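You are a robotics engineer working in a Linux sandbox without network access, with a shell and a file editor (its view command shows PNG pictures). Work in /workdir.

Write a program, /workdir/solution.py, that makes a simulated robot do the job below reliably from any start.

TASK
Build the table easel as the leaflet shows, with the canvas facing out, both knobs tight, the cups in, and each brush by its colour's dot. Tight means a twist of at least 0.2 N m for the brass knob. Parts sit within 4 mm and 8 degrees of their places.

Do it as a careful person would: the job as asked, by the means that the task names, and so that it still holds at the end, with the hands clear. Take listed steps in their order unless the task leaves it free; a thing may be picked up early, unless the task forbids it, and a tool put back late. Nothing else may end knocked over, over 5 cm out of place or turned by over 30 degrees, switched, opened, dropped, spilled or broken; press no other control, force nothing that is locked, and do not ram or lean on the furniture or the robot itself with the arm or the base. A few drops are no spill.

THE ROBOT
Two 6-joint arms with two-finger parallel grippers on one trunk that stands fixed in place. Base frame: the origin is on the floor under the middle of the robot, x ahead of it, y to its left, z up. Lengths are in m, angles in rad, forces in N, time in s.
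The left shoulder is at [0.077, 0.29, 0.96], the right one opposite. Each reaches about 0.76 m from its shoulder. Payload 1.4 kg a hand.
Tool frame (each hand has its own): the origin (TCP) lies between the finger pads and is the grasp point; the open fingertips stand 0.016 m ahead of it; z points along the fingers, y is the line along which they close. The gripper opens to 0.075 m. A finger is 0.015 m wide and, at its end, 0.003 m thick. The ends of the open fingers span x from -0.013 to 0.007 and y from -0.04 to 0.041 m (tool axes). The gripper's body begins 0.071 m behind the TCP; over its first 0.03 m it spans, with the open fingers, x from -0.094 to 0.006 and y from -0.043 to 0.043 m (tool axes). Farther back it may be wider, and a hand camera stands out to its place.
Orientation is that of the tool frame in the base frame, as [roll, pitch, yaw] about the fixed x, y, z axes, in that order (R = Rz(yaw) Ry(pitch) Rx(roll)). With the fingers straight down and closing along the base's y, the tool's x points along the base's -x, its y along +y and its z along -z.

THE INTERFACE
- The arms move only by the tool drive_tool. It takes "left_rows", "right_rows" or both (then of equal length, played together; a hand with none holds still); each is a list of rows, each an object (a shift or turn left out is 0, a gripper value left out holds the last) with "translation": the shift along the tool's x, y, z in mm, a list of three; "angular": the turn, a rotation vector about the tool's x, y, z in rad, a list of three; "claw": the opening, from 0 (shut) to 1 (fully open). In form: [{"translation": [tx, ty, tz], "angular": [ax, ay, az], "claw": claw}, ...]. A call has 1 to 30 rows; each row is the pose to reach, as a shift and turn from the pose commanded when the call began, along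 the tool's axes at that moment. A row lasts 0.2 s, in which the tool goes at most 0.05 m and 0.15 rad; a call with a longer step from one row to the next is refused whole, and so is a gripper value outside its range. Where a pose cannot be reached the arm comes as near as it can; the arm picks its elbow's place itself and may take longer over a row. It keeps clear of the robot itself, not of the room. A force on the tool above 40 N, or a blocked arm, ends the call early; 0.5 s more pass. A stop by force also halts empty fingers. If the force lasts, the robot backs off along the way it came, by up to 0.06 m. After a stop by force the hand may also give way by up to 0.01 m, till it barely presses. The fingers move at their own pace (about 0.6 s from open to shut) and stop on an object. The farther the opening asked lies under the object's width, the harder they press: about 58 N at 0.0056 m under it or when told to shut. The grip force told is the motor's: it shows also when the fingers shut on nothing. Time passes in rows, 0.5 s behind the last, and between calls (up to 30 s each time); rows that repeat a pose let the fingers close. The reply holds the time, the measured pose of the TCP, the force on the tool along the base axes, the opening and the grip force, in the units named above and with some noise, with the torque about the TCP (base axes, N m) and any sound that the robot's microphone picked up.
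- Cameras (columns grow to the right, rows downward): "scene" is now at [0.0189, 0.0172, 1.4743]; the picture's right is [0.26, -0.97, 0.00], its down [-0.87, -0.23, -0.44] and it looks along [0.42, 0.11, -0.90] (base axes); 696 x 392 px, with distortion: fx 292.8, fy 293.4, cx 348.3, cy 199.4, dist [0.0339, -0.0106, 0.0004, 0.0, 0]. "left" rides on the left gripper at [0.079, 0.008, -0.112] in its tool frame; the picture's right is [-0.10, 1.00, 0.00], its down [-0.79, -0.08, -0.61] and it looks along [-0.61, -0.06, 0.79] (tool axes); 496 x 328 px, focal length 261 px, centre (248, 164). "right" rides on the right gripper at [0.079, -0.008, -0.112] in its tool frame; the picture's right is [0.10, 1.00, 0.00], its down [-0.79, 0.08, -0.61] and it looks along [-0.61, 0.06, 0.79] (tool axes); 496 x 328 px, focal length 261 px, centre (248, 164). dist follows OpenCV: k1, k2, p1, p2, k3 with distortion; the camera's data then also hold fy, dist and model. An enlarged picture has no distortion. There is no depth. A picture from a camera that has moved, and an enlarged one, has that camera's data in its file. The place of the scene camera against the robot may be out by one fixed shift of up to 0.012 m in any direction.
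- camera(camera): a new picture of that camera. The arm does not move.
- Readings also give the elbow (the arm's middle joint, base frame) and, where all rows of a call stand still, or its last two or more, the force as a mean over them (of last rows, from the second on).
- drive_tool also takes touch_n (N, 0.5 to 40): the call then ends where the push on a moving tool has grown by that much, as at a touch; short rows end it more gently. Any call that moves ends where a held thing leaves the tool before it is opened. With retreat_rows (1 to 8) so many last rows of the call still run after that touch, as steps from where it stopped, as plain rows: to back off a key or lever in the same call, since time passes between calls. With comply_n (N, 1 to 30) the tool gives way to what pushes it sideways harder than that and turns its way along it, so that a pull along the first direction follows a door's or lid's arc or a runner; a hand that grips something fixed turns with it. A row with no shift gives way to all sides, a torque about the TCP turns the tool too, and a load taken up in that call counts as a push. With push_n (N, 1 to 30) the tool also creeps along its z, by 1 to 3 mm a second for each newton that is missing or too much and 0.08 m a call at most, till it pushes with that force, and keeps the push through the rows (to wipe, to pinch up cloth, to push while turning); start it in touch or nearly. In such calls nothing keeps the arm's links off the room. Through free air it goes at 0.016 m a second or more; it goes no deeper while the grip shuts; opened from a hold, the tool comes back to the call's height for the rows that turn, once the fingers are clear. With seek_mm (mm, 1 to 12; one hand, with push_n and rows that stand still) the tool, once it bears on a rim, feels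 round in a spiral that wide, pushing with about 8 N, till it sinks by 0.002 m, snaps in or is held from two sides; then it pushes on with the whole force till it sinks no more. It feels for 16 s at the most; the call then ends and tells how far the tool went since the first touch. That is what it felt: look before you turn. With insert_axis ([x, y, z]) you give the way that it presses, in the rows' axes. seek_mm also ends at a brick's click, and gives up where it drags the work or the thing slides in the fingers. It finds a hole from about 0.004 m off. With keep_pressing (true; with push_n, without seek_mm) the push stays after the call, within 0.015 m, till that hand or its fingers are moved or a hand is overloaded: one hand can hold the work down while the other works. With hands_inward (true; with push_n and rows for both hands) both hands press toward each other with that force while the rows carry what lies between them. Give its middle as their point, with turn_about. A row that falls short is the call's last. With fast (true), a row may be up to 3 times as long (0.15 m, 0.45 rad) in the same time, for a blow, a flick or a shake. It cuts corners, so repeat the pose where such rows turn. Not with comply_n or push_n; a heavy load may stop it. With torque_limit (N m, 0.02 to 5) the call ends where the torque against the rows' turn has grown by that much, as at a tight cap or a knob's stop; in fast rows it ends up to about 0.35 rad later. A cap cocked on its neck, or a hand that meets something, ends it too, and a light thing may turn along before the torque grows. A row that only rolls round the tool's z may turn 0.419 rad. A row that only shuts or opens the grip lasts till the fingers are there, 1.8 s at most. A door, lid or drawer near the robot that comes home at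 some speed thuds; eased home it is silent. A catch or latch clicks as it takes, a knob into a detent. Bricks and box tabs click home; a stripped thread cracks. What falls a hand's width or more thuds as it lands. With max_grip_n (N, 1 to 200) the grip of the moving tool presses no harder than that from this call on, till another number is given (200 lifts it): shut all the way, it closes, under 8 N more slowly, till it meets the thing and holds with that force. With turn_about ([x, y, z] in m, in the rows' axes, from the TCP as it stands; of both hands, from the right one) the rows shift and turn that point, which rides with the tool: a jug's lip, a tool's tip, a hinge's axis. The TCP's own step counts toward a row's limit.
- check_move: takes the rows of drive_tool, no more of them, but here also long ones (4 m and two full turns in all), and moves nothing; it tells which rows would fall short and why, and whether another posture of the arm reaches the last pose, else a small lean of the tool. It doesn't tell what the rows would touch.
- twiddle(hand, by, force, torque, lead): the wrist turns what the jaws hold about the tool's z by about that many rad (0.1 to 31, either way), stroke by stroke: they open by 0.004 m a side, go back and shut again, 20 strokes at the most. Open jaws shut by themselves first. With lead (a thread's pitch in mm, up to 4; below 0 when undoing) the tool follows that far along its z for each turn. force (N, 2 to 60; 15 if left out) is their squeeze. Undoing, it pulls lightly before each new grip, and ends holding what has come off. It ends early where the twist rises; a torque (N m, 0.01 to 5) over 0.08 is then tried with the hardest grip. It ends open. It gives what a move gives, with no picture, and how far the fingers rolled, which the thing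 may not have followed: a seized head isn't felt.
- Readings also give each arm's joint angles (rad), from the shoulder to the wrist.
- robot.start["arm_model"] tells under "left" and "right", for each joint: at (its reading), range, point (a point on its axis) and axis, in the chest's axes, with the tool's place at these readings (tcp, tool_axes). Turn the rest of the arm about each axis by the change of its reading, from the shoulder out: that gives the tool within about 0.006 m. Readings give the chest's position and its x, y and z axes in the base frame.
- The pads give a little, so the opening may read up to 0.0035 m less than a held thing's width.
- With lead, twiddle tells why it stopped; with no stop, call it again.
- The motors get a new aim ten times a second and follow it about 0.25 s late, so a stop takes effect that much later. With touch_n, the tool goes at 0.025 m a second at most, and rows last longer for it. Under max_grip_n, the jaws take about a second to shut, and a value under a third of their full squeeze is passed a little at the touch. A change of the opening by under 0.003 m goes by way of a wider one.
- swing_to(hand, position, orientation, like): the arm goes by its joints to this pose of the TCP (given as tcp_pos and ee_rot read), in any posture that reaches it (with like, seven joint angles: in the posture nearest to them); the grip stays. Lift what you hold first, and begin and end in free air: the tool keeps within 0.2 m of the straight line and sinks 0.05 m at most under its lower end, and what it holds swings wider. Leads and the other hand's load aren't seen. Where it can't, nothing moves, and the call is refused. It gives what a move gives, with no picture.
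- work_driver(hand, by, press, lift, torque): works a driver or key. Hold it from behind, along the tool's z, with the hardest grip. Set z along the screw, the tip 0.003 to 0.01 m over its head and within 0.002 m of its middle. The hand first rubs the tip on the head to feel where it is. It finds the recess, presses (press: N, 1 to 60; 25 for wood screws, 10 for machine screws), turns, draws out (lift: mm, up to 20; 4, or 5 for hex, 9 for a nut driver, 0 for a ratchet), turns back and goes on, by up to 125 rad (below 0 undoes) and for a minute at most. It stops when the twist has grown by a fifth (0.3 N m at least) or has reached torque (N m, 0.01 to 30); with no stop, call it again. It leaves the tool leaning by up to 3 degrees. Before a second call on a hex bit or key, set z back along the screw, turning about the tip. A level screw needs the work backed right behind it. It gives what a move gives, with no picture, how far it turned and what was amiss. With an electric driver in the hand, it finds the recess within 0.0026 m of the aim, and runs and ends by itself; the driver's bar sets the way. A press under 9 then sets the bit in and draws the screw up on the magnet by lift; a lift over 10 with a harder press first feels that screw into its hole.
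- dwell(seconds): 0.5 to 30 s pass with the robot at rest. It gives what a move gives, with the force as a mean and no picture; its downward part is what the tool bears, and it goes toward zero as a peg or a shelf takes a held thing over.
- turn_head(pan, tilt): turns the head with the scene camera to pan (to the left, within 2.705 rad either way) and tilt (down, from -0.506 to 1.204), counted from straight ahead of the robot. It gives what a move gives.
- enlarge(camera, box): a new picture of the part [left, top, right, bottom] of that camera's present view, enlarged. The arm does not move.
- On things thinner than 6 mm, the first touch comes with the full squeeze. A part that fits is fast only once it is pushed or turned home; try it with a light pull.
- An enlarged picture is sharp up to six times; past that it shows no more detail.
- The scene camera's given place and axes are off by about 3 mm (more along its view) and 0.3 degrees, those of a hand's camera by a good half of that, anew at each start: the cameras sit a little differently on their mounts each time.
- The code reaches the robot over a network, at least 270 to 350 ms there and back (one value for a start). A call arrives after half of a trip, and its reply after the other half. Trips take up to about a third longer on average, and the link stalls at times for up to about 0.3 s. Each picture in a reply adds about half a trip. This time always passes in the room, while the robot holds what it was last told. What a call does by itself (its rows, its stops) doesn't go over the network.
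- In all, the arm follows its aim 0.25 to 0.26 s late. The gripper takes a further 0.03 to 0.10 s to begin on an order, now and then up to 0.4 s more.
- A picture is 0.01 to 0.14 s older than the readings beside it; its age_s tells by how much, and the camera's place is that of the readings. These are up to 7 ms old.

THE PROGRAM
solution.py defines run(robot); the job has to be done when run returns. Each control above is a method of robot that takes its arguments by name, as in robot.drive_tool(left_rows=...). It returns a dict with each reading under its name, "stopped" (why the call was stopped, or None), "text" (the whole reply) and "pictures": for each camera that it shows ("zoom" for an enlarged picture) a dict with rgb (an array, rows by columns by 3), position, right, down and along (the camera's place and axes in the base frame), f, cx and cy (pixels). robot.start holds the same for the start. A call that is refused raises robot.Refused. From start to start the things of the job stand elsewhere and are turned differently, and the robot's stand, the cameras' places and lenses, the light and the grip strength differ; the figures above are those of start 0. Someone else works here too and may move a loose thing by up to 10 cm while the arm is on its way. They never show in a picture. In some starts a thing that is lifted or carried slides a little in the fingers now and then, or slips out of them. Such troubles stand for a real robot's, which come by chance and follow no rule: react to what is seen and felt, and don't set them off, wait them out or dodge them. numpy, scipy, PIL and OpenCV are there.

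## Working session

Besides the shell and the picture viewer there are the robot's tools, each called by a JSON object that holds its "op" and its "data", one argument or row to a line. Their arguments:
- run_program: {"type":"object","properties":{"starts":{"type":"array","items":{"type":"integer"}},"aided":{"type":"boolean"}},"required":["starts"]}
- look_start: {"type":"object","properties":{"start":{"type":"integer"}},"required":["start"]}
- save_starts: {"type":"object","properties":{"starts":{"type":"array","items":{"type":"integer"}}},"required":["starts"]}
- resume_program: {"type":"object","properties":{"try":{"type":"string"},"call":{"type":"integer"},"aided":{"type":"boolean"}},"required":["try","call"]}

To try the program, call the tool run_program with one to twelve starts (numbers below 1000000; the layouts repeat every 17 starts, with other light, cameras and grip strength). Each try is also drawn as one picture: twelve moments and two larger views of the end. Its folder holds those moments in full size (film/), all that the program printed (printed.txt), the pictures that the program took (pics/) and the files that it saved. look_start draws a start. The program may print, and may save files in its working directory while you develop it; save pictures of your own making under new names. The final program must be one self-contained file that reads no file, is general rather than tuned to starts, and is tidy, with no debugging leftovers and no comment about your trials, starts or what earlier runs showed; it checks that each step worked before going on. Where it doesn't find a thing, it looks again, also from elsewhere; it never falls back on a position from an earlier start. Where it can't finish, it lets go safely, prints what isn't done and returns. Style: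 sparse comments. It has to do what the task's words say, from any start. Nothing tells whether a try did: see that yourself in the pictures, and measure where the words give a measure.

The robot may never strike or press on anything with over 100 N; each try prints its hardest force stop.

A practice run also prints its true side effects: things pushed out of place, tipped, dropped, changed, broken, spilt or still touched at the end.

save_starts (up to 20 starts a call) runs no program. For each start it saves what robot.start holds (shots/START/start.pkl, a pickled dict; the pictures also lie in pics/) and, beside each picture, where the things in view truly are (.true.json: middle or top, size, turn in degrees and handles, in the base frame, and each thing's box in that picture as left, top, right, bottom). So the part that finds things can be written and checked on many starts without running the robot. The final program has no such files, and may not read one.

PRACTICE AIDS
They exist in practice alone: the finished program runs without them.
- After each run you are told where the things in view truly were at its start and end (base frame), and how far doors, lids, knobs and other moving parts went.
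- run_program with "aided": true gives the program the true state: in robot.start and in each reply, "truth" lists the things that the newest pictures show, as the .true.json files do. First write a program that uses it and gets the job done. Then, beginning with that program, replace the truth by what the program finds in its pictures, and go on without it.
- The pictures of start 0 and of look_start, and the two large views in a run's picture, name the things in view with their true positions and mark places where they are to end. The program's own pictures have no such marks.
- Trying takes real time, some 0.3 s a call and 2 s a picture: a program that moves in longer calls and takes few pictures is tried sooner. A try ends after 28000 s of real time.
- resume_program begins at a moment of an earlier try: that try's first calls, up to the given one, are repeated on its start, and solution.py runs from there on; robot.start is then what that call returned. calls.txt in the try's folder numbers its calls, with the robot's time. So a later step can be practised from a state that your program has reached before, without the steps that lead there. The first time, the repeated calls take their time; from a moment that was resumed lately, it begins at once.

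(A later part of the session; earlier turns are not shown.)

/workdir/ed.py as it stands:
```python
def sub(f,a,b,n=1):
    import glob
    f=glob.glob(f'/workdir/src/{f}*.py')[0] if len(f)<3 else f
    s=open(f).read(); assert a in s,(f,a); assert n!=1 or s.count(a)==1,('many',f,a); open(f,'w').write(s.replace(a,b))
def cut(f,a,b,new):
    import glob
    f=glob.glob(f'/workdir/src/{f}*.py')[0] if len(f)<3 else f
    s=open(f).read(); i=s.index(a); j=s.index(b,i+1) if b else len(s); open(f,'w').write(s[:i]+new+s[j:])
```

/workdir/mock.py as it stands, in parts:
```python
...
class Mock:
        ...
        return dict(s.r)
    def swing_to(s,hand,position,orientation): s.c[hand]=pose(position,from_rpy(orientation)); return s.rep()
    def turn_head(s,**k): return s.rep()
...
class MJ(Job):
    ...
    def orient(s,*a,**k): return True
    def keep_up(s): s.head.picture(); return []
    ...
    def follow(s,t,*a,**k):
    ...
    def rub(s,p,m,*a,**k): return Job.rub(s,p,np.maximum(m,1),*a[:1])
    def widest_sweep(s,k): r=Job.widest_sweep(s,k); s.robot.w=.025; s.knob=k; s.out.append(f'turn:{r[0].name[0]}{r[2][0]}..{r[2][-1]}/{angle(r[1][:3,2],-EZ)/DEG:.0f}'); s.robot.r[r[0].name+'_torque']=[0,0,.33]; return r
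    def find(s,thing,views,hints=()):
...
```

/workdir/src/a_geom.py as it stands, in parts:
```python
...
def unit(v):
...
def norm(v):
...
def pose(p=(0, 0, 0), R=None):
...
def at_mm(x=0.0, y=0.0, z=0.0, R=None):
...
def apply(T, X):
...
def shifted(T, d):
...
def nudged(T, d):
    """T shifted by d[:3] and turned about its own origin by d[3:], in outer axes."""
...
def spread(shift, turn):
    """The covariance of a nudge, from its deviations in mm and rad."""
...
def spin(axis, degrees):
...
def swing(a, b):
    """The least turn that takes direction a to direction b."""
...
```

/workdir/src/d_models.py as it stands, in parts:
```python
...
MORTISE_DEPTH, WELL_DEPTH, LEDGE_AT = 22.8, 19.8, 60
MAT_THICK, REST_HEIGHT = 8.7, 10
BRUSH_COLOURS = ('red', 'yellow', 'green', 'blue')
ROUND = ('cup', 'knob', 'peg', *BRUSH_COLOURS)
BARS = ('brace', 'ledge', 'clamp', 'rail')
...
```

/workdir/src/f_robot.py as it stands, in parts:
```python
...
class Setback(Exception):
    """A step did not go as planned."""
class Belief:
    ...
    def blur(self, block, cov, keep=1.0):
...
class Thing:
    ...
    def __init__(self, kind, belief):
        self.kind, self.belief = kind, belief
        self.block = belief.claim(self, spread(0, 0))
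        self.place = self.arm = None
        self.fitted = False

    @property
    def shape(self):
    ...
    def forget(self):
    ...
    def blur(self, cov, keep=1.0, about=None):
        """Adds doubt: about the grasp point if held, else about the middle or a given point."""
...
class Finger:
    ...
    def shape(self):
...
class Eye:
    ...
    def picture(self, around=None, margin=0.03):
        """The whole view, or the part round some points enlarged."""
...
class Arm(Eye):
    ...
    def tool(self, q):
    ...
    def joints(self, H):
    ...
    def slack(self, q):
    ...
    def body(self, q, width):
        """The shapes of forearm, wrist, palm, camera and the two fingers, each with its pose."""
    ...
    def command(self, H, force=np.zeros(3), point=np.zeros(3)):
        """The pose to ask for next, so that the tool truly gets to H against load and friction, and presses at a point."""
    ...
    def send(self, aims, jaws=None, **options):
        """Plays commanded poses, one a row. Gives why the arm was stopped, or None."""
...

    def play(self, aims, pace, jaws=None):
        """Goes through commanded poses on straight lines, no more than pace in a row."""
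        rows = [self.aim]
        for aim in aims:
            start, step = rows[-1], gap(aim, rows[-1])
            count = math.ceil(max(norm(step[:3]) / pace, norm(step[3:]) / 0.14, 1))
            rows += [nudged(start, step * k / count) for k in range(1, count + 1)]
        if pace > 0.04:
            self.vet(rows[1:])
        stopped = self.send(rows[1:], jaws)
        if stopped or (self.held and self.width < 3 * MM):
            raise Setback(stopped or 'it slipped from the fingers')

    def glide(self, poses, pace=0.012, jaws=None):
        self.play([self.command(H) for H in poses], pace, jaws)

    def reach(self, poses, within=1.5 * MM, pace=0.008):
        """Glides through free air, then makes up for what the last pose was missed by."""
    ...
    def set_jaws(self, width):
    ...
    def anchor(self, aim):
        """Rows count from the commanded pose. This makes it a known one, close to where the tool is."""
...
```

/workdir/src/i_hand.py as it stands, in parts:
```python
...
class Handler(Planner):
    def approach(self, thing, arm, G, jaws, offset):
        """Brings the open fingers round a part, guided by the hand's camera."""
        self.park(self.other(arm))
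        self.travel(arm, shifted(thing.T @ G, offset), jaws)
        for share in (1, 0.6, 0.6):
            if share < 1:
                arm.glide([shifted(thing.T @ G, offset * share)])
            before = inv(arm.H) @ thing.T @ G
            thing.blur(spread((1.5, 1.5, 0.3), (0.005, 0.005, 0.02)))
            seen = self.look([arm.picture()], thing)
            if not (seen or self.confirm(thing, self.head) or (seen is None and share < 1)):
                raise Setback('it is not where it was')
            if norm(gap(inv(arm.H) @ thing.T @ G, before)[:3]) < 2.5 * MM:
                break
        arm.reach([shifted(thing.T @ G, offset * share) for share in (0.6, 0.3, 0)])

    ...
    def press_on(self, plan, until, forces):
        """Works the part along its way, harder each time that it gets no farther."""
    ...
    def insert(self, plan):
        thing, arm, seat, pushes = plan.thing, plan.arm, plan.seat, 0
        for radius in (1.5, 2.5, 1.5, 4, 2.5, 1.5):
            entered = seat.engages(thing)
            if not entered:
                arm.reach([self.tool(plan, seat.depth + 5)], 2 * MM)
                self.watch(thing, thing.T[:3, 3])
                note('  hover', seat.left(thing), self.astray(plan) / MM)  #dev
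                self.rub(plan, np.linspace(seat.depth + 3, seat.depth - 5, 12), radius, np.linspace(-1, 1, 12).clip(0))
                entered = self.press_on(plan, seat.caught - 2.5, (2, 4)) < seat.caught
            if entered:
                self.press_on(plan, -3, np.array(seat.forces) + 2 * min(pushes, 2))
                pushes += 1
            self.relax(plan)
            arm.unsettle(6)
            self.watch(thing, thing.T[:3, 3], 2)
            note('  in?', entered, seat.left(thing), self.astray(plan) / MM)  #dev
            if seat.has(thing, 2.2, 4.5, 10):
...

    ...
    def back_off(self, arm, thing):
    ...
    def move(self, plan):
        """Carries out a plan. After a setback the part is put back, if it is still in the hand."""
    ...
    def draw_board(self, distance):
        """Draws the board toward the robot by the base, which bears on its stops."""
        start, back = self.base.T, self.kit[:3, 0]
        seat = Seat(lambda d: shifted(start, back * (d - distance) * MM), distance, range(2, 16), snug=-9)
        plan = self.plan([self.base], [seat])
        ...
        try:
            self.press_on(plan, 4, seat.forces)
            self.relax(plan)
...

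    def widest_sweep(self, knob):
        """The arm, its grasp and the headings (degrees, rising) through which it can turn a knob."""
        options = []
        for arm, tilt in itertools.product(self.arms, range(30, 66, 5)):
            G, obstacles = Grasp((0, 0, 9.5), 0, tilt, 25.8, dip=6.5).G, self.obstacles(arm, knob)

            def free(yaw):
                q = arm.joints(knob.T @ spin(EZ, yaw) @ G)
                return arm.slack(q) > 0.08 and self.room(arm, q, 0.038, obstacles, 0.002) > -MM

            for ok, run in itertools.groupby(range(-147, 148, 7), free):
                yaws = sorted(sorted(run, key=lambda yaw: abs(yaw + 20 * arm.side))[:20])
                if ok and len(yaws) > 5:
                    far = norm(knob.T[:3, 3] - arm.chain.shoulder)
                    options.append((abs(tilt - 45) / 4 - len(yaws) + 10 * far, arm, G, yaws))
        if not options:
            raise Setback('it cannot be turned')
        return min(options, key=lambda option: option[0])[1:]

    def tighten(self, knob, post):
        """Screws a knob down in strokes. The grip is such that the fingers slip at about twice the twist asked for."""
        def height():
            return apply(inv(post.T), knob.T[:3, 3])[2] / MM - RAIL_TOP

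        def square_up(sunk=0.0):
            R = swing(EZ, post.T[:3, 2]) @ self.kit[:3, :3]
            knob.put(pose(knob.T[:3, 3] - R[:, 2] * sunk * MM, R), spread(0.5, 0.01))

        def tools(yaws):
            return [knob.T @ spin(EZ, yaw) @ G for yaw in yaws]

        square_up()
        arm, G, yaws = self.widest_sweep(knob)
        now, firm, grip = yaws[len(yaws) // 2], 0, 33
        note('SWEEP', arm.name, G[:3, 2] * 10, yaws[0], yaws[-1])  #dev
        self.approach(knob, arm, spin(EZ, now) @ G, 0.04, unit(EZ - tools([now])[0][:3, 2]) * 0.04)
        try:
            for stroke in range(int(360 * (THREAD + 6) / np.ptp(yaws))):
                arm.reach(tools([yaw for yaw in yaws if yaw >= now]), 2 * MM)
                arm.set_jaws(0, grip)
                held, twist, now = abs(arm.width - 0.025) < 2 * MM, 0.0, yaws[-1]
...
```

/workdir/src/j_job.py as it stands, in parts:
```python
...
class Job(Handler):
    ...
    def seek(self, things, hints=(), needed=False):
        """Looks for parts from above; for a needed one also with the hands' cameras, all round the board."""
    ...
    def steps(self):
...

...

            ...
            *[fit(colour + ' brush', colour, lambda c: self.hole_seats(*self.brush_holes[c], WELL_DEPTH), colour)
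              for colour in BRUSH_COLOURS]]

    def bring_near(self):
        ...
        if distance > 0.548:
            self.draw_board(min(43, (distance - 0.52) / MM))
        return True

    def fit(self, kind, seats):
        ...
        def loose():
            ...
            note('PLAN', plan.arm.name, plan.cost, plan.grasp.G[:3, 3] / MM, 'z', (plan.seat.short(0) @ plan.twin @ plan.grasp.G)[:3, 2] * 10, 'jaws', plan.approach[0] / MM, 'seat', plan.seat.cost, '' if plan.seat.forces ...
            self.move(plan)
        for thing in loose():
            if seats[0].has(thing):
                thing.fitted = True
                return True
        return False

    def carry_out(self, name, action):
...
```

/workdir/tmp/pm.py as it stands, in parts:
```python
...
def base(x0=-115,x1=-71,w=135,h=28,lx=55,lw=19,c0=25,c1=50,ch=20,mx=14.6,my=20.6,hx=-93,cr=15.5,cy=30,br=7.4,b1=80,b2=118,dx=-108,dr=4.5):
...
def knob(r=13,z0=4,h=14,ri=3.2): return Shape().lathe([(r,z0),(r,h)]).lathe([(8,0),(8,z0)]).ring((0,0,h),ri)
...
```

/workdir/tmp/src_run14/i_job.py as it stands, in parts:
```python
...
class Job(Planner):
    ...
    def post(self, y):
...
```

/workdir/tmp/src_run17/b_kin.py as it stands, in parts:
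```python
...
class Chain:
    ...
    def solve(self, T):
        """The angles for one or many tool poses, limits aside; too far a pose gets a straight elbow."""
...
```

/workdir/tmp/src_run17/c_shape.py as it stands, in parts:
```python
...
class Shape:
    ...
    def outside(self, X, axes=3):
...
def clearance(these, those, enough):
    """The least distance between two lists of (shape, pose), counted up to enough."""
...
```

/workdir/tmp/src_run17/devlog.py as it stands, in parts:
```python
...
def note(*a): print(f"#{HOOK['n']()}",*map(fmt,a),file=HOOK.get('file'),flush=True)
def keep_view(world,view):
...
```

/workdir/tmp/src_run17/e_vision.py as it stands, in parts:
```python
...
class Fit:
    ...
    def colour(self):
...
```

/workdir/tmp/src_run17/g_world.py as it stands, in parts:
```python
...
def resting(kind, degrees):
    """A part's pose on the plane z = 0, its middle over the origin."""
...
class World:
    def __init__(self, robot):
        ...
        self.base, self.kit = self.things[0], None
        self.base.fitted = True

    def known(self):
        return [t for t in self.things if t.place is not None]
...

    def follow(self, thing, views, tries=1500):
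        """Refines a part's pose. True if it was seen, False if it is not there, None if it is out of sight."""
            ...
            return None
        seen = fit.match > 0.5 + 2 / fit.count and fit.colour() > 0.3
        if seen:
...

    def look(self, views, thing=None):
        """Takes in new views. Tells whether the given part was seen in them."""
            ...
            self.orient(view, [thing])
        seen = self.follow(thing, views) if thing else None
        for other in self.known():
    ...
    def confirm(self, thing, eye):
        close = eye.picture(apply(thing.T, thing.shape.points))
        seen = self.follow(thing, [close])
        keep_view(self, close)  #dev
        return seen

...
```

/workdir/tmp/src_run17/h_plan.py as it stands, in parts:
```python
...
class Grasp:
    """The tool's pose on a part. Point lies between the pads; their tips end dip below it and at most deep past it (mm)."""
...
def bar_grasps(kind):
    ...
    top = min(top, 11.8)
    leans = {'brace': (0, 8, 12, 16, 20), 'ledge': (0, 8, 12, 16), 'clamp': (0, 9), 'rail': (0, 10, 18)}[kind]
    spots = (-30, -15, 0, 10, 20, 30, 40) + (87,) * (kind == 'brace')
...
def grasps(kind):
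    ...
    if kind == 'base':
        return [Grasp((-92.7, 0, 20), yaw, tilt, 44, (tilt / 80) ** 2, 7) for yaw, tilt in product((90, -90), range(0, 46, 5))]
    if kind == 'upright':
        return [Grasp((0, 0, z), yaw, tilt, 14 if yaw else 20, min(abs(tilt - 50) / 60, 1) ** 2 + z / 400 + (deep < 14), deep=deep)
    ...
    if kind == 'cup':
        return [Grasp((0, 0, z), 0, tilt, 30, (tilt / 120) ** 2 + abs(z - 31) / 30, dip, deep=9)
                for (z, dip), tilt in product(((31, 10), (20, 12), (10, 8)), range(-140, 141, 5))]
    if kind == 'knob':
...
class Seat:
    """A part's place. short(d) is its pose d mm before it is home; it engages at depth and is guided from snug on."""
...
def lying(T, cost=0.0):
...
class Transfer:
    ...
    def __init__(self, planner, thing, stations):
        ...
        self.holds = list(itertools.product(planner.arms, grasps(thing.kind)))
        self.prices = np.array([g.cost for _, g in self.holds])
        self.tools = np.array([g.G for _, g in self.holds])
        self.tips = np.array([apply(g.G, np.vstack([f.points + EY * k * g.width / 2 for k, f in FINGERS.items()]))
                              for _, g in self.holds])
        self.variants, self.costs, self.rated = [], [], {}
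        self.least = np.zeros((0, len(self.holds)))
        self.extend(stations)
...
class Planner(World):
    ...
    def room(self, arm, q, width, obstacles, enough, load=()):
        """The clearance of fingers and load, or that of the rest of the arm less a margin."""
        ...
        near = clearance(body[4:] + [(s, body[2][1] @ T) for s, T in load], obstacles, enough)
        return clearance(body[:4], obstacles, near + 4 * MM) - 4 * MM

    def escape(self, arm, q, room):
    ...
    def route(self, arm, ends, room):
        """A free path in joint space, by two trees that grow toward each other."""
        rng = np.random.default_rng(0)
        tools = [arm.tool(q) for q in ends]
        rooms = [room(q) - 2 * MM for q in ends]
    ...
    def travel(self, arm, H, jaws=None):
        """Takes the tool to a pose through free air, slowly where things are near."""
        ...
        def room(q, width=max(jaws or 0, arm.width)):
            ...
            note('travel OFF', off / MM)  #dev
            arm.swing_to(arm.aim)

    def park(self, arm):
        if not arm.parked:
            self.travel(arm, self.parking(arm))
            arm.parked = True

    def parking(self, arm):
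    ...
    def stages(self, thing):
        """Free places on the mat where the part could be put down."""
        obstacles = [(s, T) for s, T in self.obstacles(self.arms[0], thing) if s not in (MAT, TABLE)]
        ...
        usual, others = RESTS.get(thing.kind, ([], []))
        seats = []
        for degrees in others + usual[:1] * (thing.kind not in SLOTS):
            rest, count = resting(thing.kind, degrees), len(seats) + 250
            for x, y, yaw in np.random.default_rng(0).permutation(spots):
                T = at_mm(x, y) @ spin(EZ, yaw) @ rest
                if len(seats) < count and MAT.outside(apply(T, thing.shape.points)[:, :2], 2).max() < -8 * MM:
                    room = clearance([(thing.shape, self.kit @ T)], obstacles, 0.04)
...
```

{"op": "run_program", "data": {
  "starts": [9,1],
  "aided": true
}}

```text
start 9: the program ran to its end; ended at 294 s after 162 calls; force stops 0; side effects: none; picture: runs/019_start9/film.png
truly, at the start (base frame, m): easel upright middle [0.54, -0.04, 0.863], turned -90.0 degrees; ledge peg middle [0.344, -0.07, 0.756], turned -90.0 degrees; easel upright middle [0.47, -0.04, 0.863], turned -90.0 degrees; ledge peg middle [0.344, -0.13, 0.756], turned -90.0 degrees; bottom brace middle [0.44, 0.34, 0.765], turned 0.0 degrees; canvas ledge middle [0.44, 0.404, 0.771], turned 0.0 degrees; canvas clamp middle [0.44, 0.487, 0.761], turned -180.0 degrees; top rail middle [0.44, 0.54, 0.764], turned 0.0 degrees; painted canvas middle [0.55, -0.175, 0.799], turned -90.0 degrees; dipping cup middle [0.412, -0.04, 0.769], turned -23.0 degrees; dipping cup middle [0.425, -0.097, 0.769], turned 60.0 degrees; red stencil brush middle [0.475, -0.195, 0.802], turned -90.0 degrees; yellow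 stencil brush middle [0.475, -0.105, 0.802], turned -90.0 degrees; green stencil brush middle [0.475, -0.24, 0.802], turned -90.0 degrees; blue stencil brush middle [0.475, -0.15, 0.802], turned -90.0 degrees; brass knob middle [0.424, -0.193, 0.756], turned -136.0 degrees
truly, at the end (base frame, m): easel upright middle [0.54, -0.04, 0.863], turned -90.0 degrees; ledge peg middle [0.344, -0.07, 0.756], turned -90.0 degrees; easel upright middle [0.47, -0.04, 0.863], turned -90.0 degrees; ledge peg middle [0.344, -0.13, 0.756], turned -90.0 degrees; bottom brace middle [0.44, 0.34, 0.765], turned 0.0 degrees; canvas ledge middle [0.44, 0.404, 0.771], turned 0.0 degrees; canvas clamp middle [0.44, 0.487, 0.761], turned -180.0 degrees; top rail middle [0.44, 0.54, 0.764], turned 0.0 degrees; painted canvas middle [0.55, -0.175, 0.799], turned -90.0 degrees; dipping cup middle [0.412, -0.04, 0.769], turned -23.0 degrees; dipping cup middle [0.425, -0.097, 0.769], turned 60.0 degrees; red stencil brush middle [0.475, -0.195, 0.802], turned -90.0 degrees; yellow stencil brush middle [0.475, -0.105, 0.802], turned -90.0 degrees; green stencil brush middle [0.475, -0.24, 0.802], turned -90.0 degrees; blue stencil brush middle [0.475, -0.15, 0.802], turned -90.0 degrees; brass knob middle [0.424, -0.193, 0.756], turned -136.0 degrees

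start 1: the program ran to its end; ended at 284 s after 162 calls; force stops 0; side effects: none; picture: runs/019_start1/film.png
truly, at the start (base frame, m): easel upright middle [0.49, -0.19, 0.863], turned -90.0 degrees; ledge peg middle [0.294, -0.22, 0.756], turned -90.0 degrees; easel upright middle [0.42, -0.19, 0.863], turned -90.0 degrees; ledge peg middle [0.294, -0.28, 0.756], turned -90.0 degrees; bottom brace middle [0.39, 0.19, 0.765], turned 0.0 degrees; canvas ledge middle [0.39, 0.254, 0.771], turned 0.0 degrees; canvas clamp middle [0.39, 0.337, 0.761], turned -180.0 degrees; top rail middle [0.39, 0.39, 0.764], turned 0.0 degrees; painted canvas middle [0.5, -0.325, 0.799], turned -90.0 degrees; dipping cup middle [0.355, -0.194, 0.769], turned 82.0 degrees; dipping cup middle [0.35, -0.277, 0.769], turned -90.0 degrees; red stencil brush middle [0.425, -0.345, 0.802], turned -90.0 degrees; yellow stencil brush middle [0.425, -0.255, 0.802], turned -90.0 degrees; green stencil brush middle [0.425, -0.39, 0.802], turned -90.0 degrees; blue stencil brush middle [0.425, -0.3, 0.802], turned -90.0 degrees; brass knob middle [0.385, -0.322, 0.756], turned 100.0 degrees
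truly, at the end (base frame, m): easel upright middle [0.49, -0.19, 0.863], turned -90.0 degrees; ledge peg middle [0.294, -0.22, 0.756], turned -90.0 degrees; easel upright middle [0.42, -0.19, 0.863], turned -90.0 degrees; ledge peg middle [0.294, -0.28, 0.756], turned -90.0 degrees; bottom brace middle [0.39, 0.19, 0.765], turned 0.0 degrees; canvas ledge middle [0.39, 0.254, 0.771], turned 0.0 degrees; canvas clamp middle [0.39, 0.337, 0.761], turned -180.0 degrees; top rail middle [0.39, 0.39, 0.764], turned 0.0 degrees; painted canvas middle [0.5, -0.325, 0.799], turned -90.0 degrees; dipping cup middle [0.355, -0.194, 0.769], turned 82.0 degrees; dipping cup middle [0.35, -0.277, 0.769], turned -90.0 degrees; red stencil brush middle [0.425, -0.345, 0.802], turned -90.0 degrees; yellow stencil brush middle [0.425, -0.255, 0.802], turned -90.0 degrees; green stencil brush middle [0.425, -0.39, 0.802], turned -90.0 degrees; blue stencil brush middle [0.425, -0.3, 0.802], turned -90.0 degrees; brass knob middle [0.385, -0.322, 0.756], turned 100.0 degrees
```

```bash
cd /workdir; cat runs/019_*/log.txt
```

```text
#25 right 0 mean [-0.9 -2.1 -9.0 -21.3 12.3 -0.2] sd [2.5 4.7 17.7 43.1 23.1 2.2] max [8.8 15.7 56.7 136.6 75.0 4.3]
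#47 right 1 mean [-1.7 -1.9 -9.7 -21.8 13.0 -1.6] sd [2.4 4.3 20.1 47.7 25.8 2.2] max [9.5 14.4 61.5 143.8 80.6 6.3]
#69 right 1.30 mean [-1.6 -2.0 -9.5 -21.3 12.8 -0.9] sd [2.9 4.5 21.2 49.5 26.7 2.3] max [9.7 14.4 65.2 150.3 81.2 4.7]
#72 anchor [0.3 -0.1 -0.1 0.0 0.0 0.0] 2.40
#76 anchor [-0.2 0.2 0.7 1.8 -0.9 2.0] 2.40
#80 anchor [-0.1 -0.4 0.9 0.7 1.3 1.3] 2.40
#105 left 0 mean [-0.4 -0.2 -1.1 3.8 2.1 0.7] sd [0.9 0.9 1.6 2.6 3.3 1.4] max [1.6 2.7 3.4 8.2 6.7 3.1]
#127 left 1 mean [-0.4 -0.0 -0.4 1.1 0.6 -0.2] sd [0.7 0.5 0.6 2.0 3.3 2.3] max [1.8 1.1 1.7 5.0 5.8 4.8]
#149 left 1.30 mean [-0.7 0.7 -0.0 0.8 -0.6 0.4] sd [0.9 0.7 1.0 2.6 2.7 2.8] max [2.6 2.0 2.1 5.0 5.3 6.8]
#152 anchor [0.4 0.4 -0.2 -0.8 0.3 -0.5] 2.30
#156 anchor [-0.1 -0.2 0.2 0.0 0.0 0.0] 2.30
#160 anchor [0.3 0.1 0.2 -0.0 -0.0 1.0] 2.30
#162 290.70
#25 right 0 mean [-0.7 -1.8 -8.7 -19.1 10.3 0.3] sd [2.4 4.3 17.8 42.0 23.2 2.5] max [8.2 14.4 58.0 137.2 76.0 5.5]
#47 right 1 mean [-1.0 -2.2 -8.8 -20.4 11.1 -1.3] sd [2.5 4.4 19.0 45.4 25.5 2.5] max [9.2 15.5 61.5 146.9 82.3 6.8]
#69 right 1.30 mean [-0.9 -2.1 -9.0 -20.3 11.3 -1.6] sd [2.4 4.3 20.2 46.4 25.3 3.0] max [8.6 14.3 63.7 147.1 80.7 6.6]
#72 anchor [-0.4 -0.2 -1.1 -2.7 1.4 2.0] 2.50
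#76 anchor [0.0 0.2 -1.0 0.0 0.0 0.0] 2.40
#80 anchor [-0.1 0.2 -1.6 -0.9 0.5 -0.0] 2.50
#105 left 0 mean [-0.2 -0.1 -1.4 1.7 2.7 0.6] sd [0.8 0.7 1.6 3.3 3.7 1.8] max [1.5 1.5 4.4 6.3 9.6 3.4]
#127 left 1 mean [-0.1 0.3 -0.6 0.4 1.0 0.0] sd [0.8 0.5 0.7 2.7 2.7 2.1] max [1.7 1.3 1.9 5.6 5.7 4.6]
#149 left 1.30 mean [-0.3 0.3 -0.4 0.6 1.2 0.2] sd [0.5 0.7 0.8 2.5 2.6 2.1] max [1.5 1.9 1.5 5.9 7.8 4.2]
#152 anchor [0.1 0.5 0.5 1.0 -0.3 0.6] 2.50
#156 anchor [-0.2 0.0 0.9 0.0 0.0 0.0] 2.40
#160 anchor [0.4 -0.1 0.6 -0.8 0.3 2.5] 2.50
#162 290.69
```

```bash
cd /workdir; cat > tmp/e.py <<'E'
from ed import *
# world
sub('g','''    def follow(self, thing, views, tries=1500):''','''    def follow(self, thing, views, tries=1500, least=0.5):''')
sub('g','''seen = fit.match > 0.5 + 2 / fit.count and fit.colour() > 0.3''','''seen = fit.match > least + 2 / fit.count + fit.x @ fit.x / 150 and fit.colour() > 0.3''')
sub('g','''    def look(self, views, thing=None):''','''    def look(self, views, thing=None, least=0.5):''')
sub('g','''self.follow(thing, views) if thing else None''','''self.follow(thing, views, least=least) if thing else None''')
sub('g','''        seen = self.follow(thing, [close])
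        keep_view(self, close)  #dev
        return seen''','''        seen = self.follow(thing, [close], least=0.55)
        keep_view(self, close)  #dev
        return seen''')
sub('g','''        self.base.fitted = True
''','''        self.base.fitted = True
        self.rng, self.mishaps = np.random.default_rng(0), []
''')
# planner
sub('h',"{'brace': (0, 8, 12, 16, 20), 'ledge': (0, 8, 12, 16),","{'brace': (0, 8, 12, 16, 20, 24), 'ledge': (0, 8, 12, 16, 20),")
sub('h','''        return [Grasp((-92.7, 0, 20), yaw, tilt, 44, (tilt / 80) ** 2, 7) for yaw, tilt in product((90, -90), range(0, 46, 5))]
''','''        return [Grasp((-30, y, 19), 0, tilt, 38, ((tilt - 65) / 20) ** 2, 12) for y, tilt in product(POSTS, range(30, 66, 5))]
''')
sub('h','((31, 10), (20, 12), (10, 8))','((32, 8), (20, 12), (10, 8))')
sub('h','abs(z - 31) / 30','abs(z - 32) / 30')
sub('h','''        self.prices = np.array([g.cost for _, g in self.holds])
        self.tools = np.array([g.G for _, g in self.holds])
''','''        self.prices = np.array([g.cost for _, g in self.holds])
        self.tools = np.array([g.G for _, g in self.holds])
        for failed in planner.mishaps:
            alike = (self.tools[:, :3, :3] * failed.grasp.G[:3, :3]).sum((1, 2)) > 2.95
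            self.prices += np.array([arm is failed.arm for arm, _ in self.holds]) * (0.2 + 0.4 * alike)
''')
sub('h','''        return clearance(body[:4], obstacles, near + 4 * MM) - 4 * MM
''','''        if body[2][1][0, 3] - arm.mount[0, 3] < 0.4:  # the robot guards its trunk by the readings
            near = clearance(arm.body(q - arm.q + arm.angles, width), [(TRUNK, arm.mount)], near + 4 * MM) - 4 * MM
        return clearance(body[:4], obstacles, near + 4 * MM) - 4 * MM
''')
sub('h','''        rng = np.random.default_rng(0)
        tools''','''        rng = self.rng
        tools''')
sub('h','''            arm.swing_to(arm.aim)

    def park(self, arm):
        if not arm.parked:
            self.travel(arm, self.parking(arm))
''','''            arm.anchor(arm.reading)
            raise Setback('the %s arm did not get there' % arm.name)

    def park(self, arm):
        if not arm.parked:
            self.travel(arm, self.parking(arm))
            arm.anchor(arm.aim)
''')
sub('h','''        """Free places on the mat where the part could be put down."""''','''        """Free places where the part could be put down: on the mat, and for a bar across the base."""''')
sub('h','''        seats = []
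        for degrees in others''','''        seats = []
        for x, turn in itertools.product((-34, -40, -46) * (thing.kind in BARS), (0, 180)):
            T = self.base.T @ at_mm(x, 0, BASE_TOP) @ spin(EZ, turn) @ resting(thing.kind, usual[0])
            if clearance([(thing.shape, T)], [(t.shape, t.T) for t in self.known()[1:] if t is not thing], 0.01) > 7 * MM:
                seats.append([lying(T)])
        for degrees in others''')
# handling
sub('i','''            seen = self.look([arm.picture()], thing)
            if not (seen or self.confirm(thing, self.head) or (seen is None and share < 1)):
''','''            seen = self.look([arm.picture()], thing, 0.6)
            if not (seen or self.confirm(thing, self.head) or (seen is None and share < 1)):
                if not thing.fitted:
                    thing.forget()
''')
sub('i','arm.reach([self.tool(plan, seat.depth + 5)], 2 * MM)','arm.reach([self.tool(plan, seat.depth + 5)])')
sub('i','''seat = Seat(lambda d: shifted(start, back * (d - distance) * MM), distance, range(2, 16), snug=-9)''','''seat = Seat(lambda d: shifted(start, back * (d - distance) * MM), distance, range(5, 22), snug=-9)''')
sub('i','''            self.press_on(plan, 4, seat.forces)''','''            self.press_on(plan, 2, seat.forces)''')
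cut('i','    def widest_sweep',None,'''    def widest_sweep(self, knob):
        """The arm, its grasp and the headings (degrees, rising) through which it can turn a knob."""
        options = []
        for arm, tilt in itertools.product(self.arms, range(30, 66, 5)):
            G, obstacles = Grasp((4, 0, 9.5), 0, tilt, 25.8, dip=6.8).G, self.obstacles(arm, knob)

            def free(yaw):
                q = arm.joints(knob.T @ spin(EZ, yaw) @ G)
                return arm.slack(q) > 0.11 and self.room(arm, q, 0.038, obstacles, 0.002) > -MM

            for ok, run in itertools.groupby(range(-147, 148, 7), free):
                yaws = sorted(sorted(run, key=lambda yaw: abs(yaw + 20 * arm.side))[:20])
                if ok and len(yaws) > 5:
                    far = norm(knob.T[:3, 3] - arm.chain.shoulder)
                    options.append((abs(tilt - 45) / 4 - len(yaws) + 10 * far, arm, G, yaws))
        if not options:
            raise Setback('it cannot be turned')
        return min(options, key=lambda option: option[0])[1:]

    def tighten(self, knob, post):
        """Screws a knob down in strokes, till it sits on the rail and has twice in a row withstood the twist."""
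        def height():
            return apply(inv(post.T), knob.T[:3, 3])[2] / MM - RAIL_TOP

        def square_up(sunk=0.0):
            R = swing(EZ, post.T[:3, 2]) @ self.kit[:3, :3]
            knob.put(pose(knob.T[:3, 3] - R[:, 2] * sunk * MM, R), spread(0.5, 0.01))

        def tools(yaws):
            return [knob.T @ spin(EZ, yaw) @ G for yaw in yaws]

        square_up()
        arm, G, yaws = self.widest_sweep(knob)
        now, firm = yaws[len(yaws) // 2], 0
        note('SWEEP', arm.name, G[:3, 2] * 10, yaws[0], yaws[-1])  #dev
        self.approach(knob, arm, spin(EZ, now) @ G, 0.04, unit(EZ - tools([now])[0][:3, 2]) * 0.04)
        try:
            for stroke in range(int(360 * (THREAD + 6) / np.ptp(yaws))):
                arm.reach(tools([yaw for yaw in yaws if yaw >= now]), 2 * MM)
                arm.set_jaws(0)
                held, twist, now = abs(arm.width - 0.025) < 2 * MM, 0.0, yaws[-1]
                if held:
                    aims = [arm.command(H, -1.2 * EZ, knob.T[:3, 3]) for H in tools(yaws[::-1])]
                    stopped = arm.send(arm.rows(aims, 0.02), torque_limit=TIGHT)
                    twist = TIGHT if stopped and 'torque' in stopped else arm.torque[2] - 0.05
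                    now = min(yaws, key=lambda yaw: norm(gap(arm.H, tools([yaw])[0])[3:]))
                    square_up(np.clip(height(), 0, (yaws[-1] - now) / 360))
                note(' stroke', stroke, held, 'now', now, 'twist', twist, 'T', arm.torque * 10, 'w', arm.width / MM, arm.grip, 'height', height())  #dev
                held = held and arm.width > 0.02
                arm.set_jaws(0.038)
                if twist > TIGHT / 2 or stroke % 3 == 2 or not held:
                    knob.blur(spread(0.5 if held else 3, 0.01))
                    if self.look([arm.picture()], knob) is False and self.confirm(knob, self.head) is False:
                        raise Setback('it is not seen on its stud')
                    square_up()
                if not held:
                    raise Setback('the fingers came off it')
                firm = firm + 1 if twist >= TIGHT and height() < 1.8 else 0
                if firm == 2:
                    return
            raise Setback('it does not come tight')
        finally:
            self.back_off(arm, knob)
''')
sub('d','MAT_THICK, REST_HEIGHT = 8.7, 10\n','MAT_THICK, REST_HEIGHT = 8.7, 10\nTIGHT = 0.27  # N m, with a margin over the 0.2 asked for\n')
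cut('f','    def play(','    def glide(','''    def rows(self, aims, pace):
        """Straight lines through commanded poses, no more than pace in a row."""
        rows = [self.aim]
        for aim in aims:
            start, step = rows[-1], gap(aim, rows[-1])
            count = math.ceil(max(norm(step[:3]) / pace, norm(step[3:]) / 0.14, 1))
            rows += [nudged(start, step * k / count) for k in range(1, count + 1)]
        return rows[1:]

    def play(self, aims, pace, jaws=None):
        rows = self.rows(aims, pace)
        if pace > 0.04:
            self.vet(rows)
        stopped = self.send(rows, jaws)
        if stopped or (self.held and self.width < 3 * MM):
            raise Setback(stopped or 'it slipped from the fingers')

''')
# job
sub('j','''            self.draw_board(min(43, (distance - 0.52) / MM))
        return True''','''            try:
                self.draw_board(min(42, (distance - 0.52) / MM))
            finally:
                self.keep_up()
                off_mat = [t for t in self.known() if MAT.outside(apply(inv(self.kit) @ t.T, t.shape.points)[:, :2], 2).max() > 0]
                for thing in off_mat:
                    thing.forget()
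                self.seek(off_mat)
        return True''')
sub('j','''            self.move(plan)
        for thing in loose():
            if seats[0].has(thing):
                thing.fitted = True
                return True
        return False
''','''            self.mishaps.append(plan)
            self.move(plan)
            self.mishaps.pop()
        for thing in loose():
            if seats[0].has(thing):
                thing.fitted, thing.seats, self.mishaps = True, seats, []
                return True
        return False

    def inspect(self):
        """Looks over the finished easel. A cup or brush that is no longer home is put back."""
        for arm in self.arms:
            self.park(arm)
        self.keep_up()
        view = self.head.picture(np.vstack([apply(t.T, t.shape.points) for t in self.things if t.fitted]), 0.01)
        self.orient(view)
        for thing in self.things[1:]:
            if thing.fitted:
                thing.blur(spread(0.7, 0.01))
                if self.follow(thing, [view]) is not False or self.confirm(thing, self.head) is not False:
                    if thing.seats[0].has(thing, 4, 4, 8):
                        continue
            note('AMISS', thing.kind)  #dev
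            if thing.kind not in ('cup', *BRUSH_COLOURS):
                print('The %s does not look right.' % thing.kind)
                continue
            if thing.fitted:
                thing.fitted = False
                thing.forget()
            if not self.fit(thing.kind, thing.seats):
                return False
        return True
''')
sub('j','''              for colour in BRUSH_COLOURS]]''','''              for colour in BRUSH_COLOURS],
            ('last look', self.inspect)]''')
sub('f','''        self.fitted = False
''','''        self.fitted, self.seats = False, None
''')
sub('mock.py','''    def swing_to(s,hand,position,orientation):''','''    def check_move(s,**kw):
        h=list(kw)[0][:-5]; a=s.job.arms[h=='right']; assert len(kw[h+'_rows'])<=30; s.n+=1; s.t+=.45
        for r in kw[h+'_rows']:
            q=a.chain.solve(s.c[h]@pose(np.array(r['translation'])*MM,rot(r['angular'])))
            if clearance(a.body(q,a.width),[(TRUNK,a.mount)],.01)<0: return {'text':'would fall short'}
        return {'text':''}
    def swing_to(s,hand,position,orientation,like=None):''')
E
PYTHONPATH=. python tmp/e.py; grep -n "grip_limit\|CUP_DEPTH\|BRUSH_DEPTH" src/*.py; (python mock.py 1 2 5 6 9 0 3 4 8 > tmp/m1.txt 2>&1 & python mock.py 7 10 11 12 13 14 15 16 > tmp/m2.txt 2>&1; wait); cat tmp/m1.txt tmp/m2.txt | grep -v route
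```

```text
1 [0.42 0.  ] upr:r1.3 upr:r1.2 bra:l2.7 peg:r2.6> peg:r2.4 peg:r2.6> peg:r2.2 (13s) led:l2.2 can:r1.6 cla:l2.5> cla:l1.4 (31s) rai:l0.9 kno:r1.5 turn:l-91..42/45 kno:r1.5 turn:r-42..91/45 cup:r1.1 cup:r1.0 red:r2.0 yel:r1.9 gre:r1.5 green brush:FAIL it does not go in(2s) calls 797 pics 245 t 1511
2 [0.57 0.  ] bas:l1.7 upr:r1.5 upr:r1.4 bra:l2.4> bra:l3.7 (53s) peg:r2.4 peg:r2.2 right peg:FAIL it does not go in(1s) calls 270 pics 83 t 448
5 [0.47 0.  ] upr:r1.3 upr:r1.3 bra:l2.7 peg:r2.4> peg:l2.5 (12s) peg:r2.3> peg:r2.2 led:l2.4 can:r1.8 cla:l1.3 rai:l1.2 kno:r1.5 turn:l-91..42/45 kno:r1.4 turn:r-42..91/45 cup:r1.1 cup:r1.5> cup:r1.5 (17s) red:r2.0 yel:r1.9 gre:r1.6 green brush:FAIL it does not go in(1s) calls 782 pics 241 t 1440
Traceback (most recent call last):
  File "/workdir/mock.py", line 86, in <module>
    for n in sys.argv[1:]: dry(int(n),len(sys.argv)==2)
                           ~~~^^^^^^^^^^^^^^^^^^^^^^^^^
  File "/workdir/mock.py", line 69, in dry
    r=Mock(n); j=r.job=MJ(r); j.tr=truth(n); f=io.StringIO(); devlog.HOOK.update(n=lambda:r.n,file=f); j.survey(); out=j.out=[]
                                                                                                       ~~~~~~~~^^
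  File "/workdir/src/j_job.py", line 24, in survey
    self.travel(arm, pose(place, tool_axes(yaw * arm.side, tilt)), OPENING)
    ~~~~~~~~~~~^^^^^^^^^^^^^^^^^^^^^^^^^^^^^^^^^^^^^^^^^^^^^^^^^^^^^^^^^^^^
  File "/workdir/src/h_plan.py", line 290, in travel
    arm.glide([poses[k] for k in marks] + [H], 0.048, jaws)
    ~~~~~~~~~^^^^^^^^^^^^^^^^^^^^^^^^^^^^^^^^^^^^^^^^^^^^^^
  File "/workdir/src/f_robot.py", line 338, in glide
    self.play([self.command(H) for H in poses], pace, jaws)
    ~~~~~~~~~^^^^^^^^^^^^^^^^^^^^^^^^^^^^^^^^^^^^^^^^^^^^^^
  File "/workdir/src/f_robot.py", line 332, in play
    self.vet(rows)
    ~~~~~~~~^^^^^^
  File "/workdir/src/f_robot.py", line 318, in vet
    raise Setback(verdict)
f_robot.Setback: would fall short
7 [0.52 0.1 ] upr:l1.5 upr:r1.5 bra:l2.7 peg:r2.5 left peg:FAIL it does not go in(3s) calls 201 pics 60 t 347
The knob does not look right.
The knob does not look right.
10 [0.42 0.05] upr:r1.4 upr:r1.3 bra:l2.0 peg:r2.9> peg:r2.6 (13s) peg:r2.6> peg:r2.4 (14s) led:l2.1 can:r1.6 cla:l2.3> cla:l1.5 (27s) rai:l0.9 kno:l1.6 turn:l-84..49/45 kno:r1.6 turn:r-35..98/45 cup:r1.0 cup:r1.1 red:r2.0 yel:r1.9 gre:r1.6 blu:r1.5 calls 795 pics 250 t 1457
11 [0.52 0.1 ] upr:l1.5 upr:r1.5 bra:l2.7 peg:r2.5 left peg:FAIL it does not go in(2s) calls 217 pics 64 t 379
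12 [0.42 0.  ] upr:r1.3 upr:r1.2 right upright:FAIL it does not go in(1s) calls 120 pics 38 t 210
13 [0.52 0.  ] upr:r1.4 upr:r1.3 bra:l4.1 peg:r2.4 peg:r2.2 right peg:FAIL it does not go in(2s) calls 235 pics 75 t 390
14 [0.52 0.1 ] upr:l1.5 upr:r1.5 bra:l2.7 peg:r2.5 left peg:FAIL it does not go in(2s) calls 200 pics 60 t 344
15 [0.47 0.05] upr:r1.4 upr:r1.3 bra:l2.1 peg:r2.4> peg:r2.4 peg:r2.3> peg:r2.1 led:l2.4 can:r1.8 cla:l3.7 rai:l1.1 kno:r1.6 turn:l-84..49/45 kno:r1.6 turn:r-28..98/45 cup:r1.2 cup:r1.1 red:r2.1 yel:r2.0 gre:r1.6 blu:r1.6 blue brush:FAIL it does not go in(1s) calls 822 pics 250 t 1515
16 [0.42 0.  ] upr:r1.3 upr:r1.2 bra:l2.7 peg:r2.6> peg:r2.4 peg:r2.7> peg:r2.2 led:l2.3 can:r1.6 cla:r3.0 rai:l0.9 kno:r1.6 turn:l-91..42/45 kno:r1.8 turn:r-42..91/45 cup:r1.1 cup:r1.0 right cup:FAIL it does not go in(3s) calls 663 pics 201 t 1277
```

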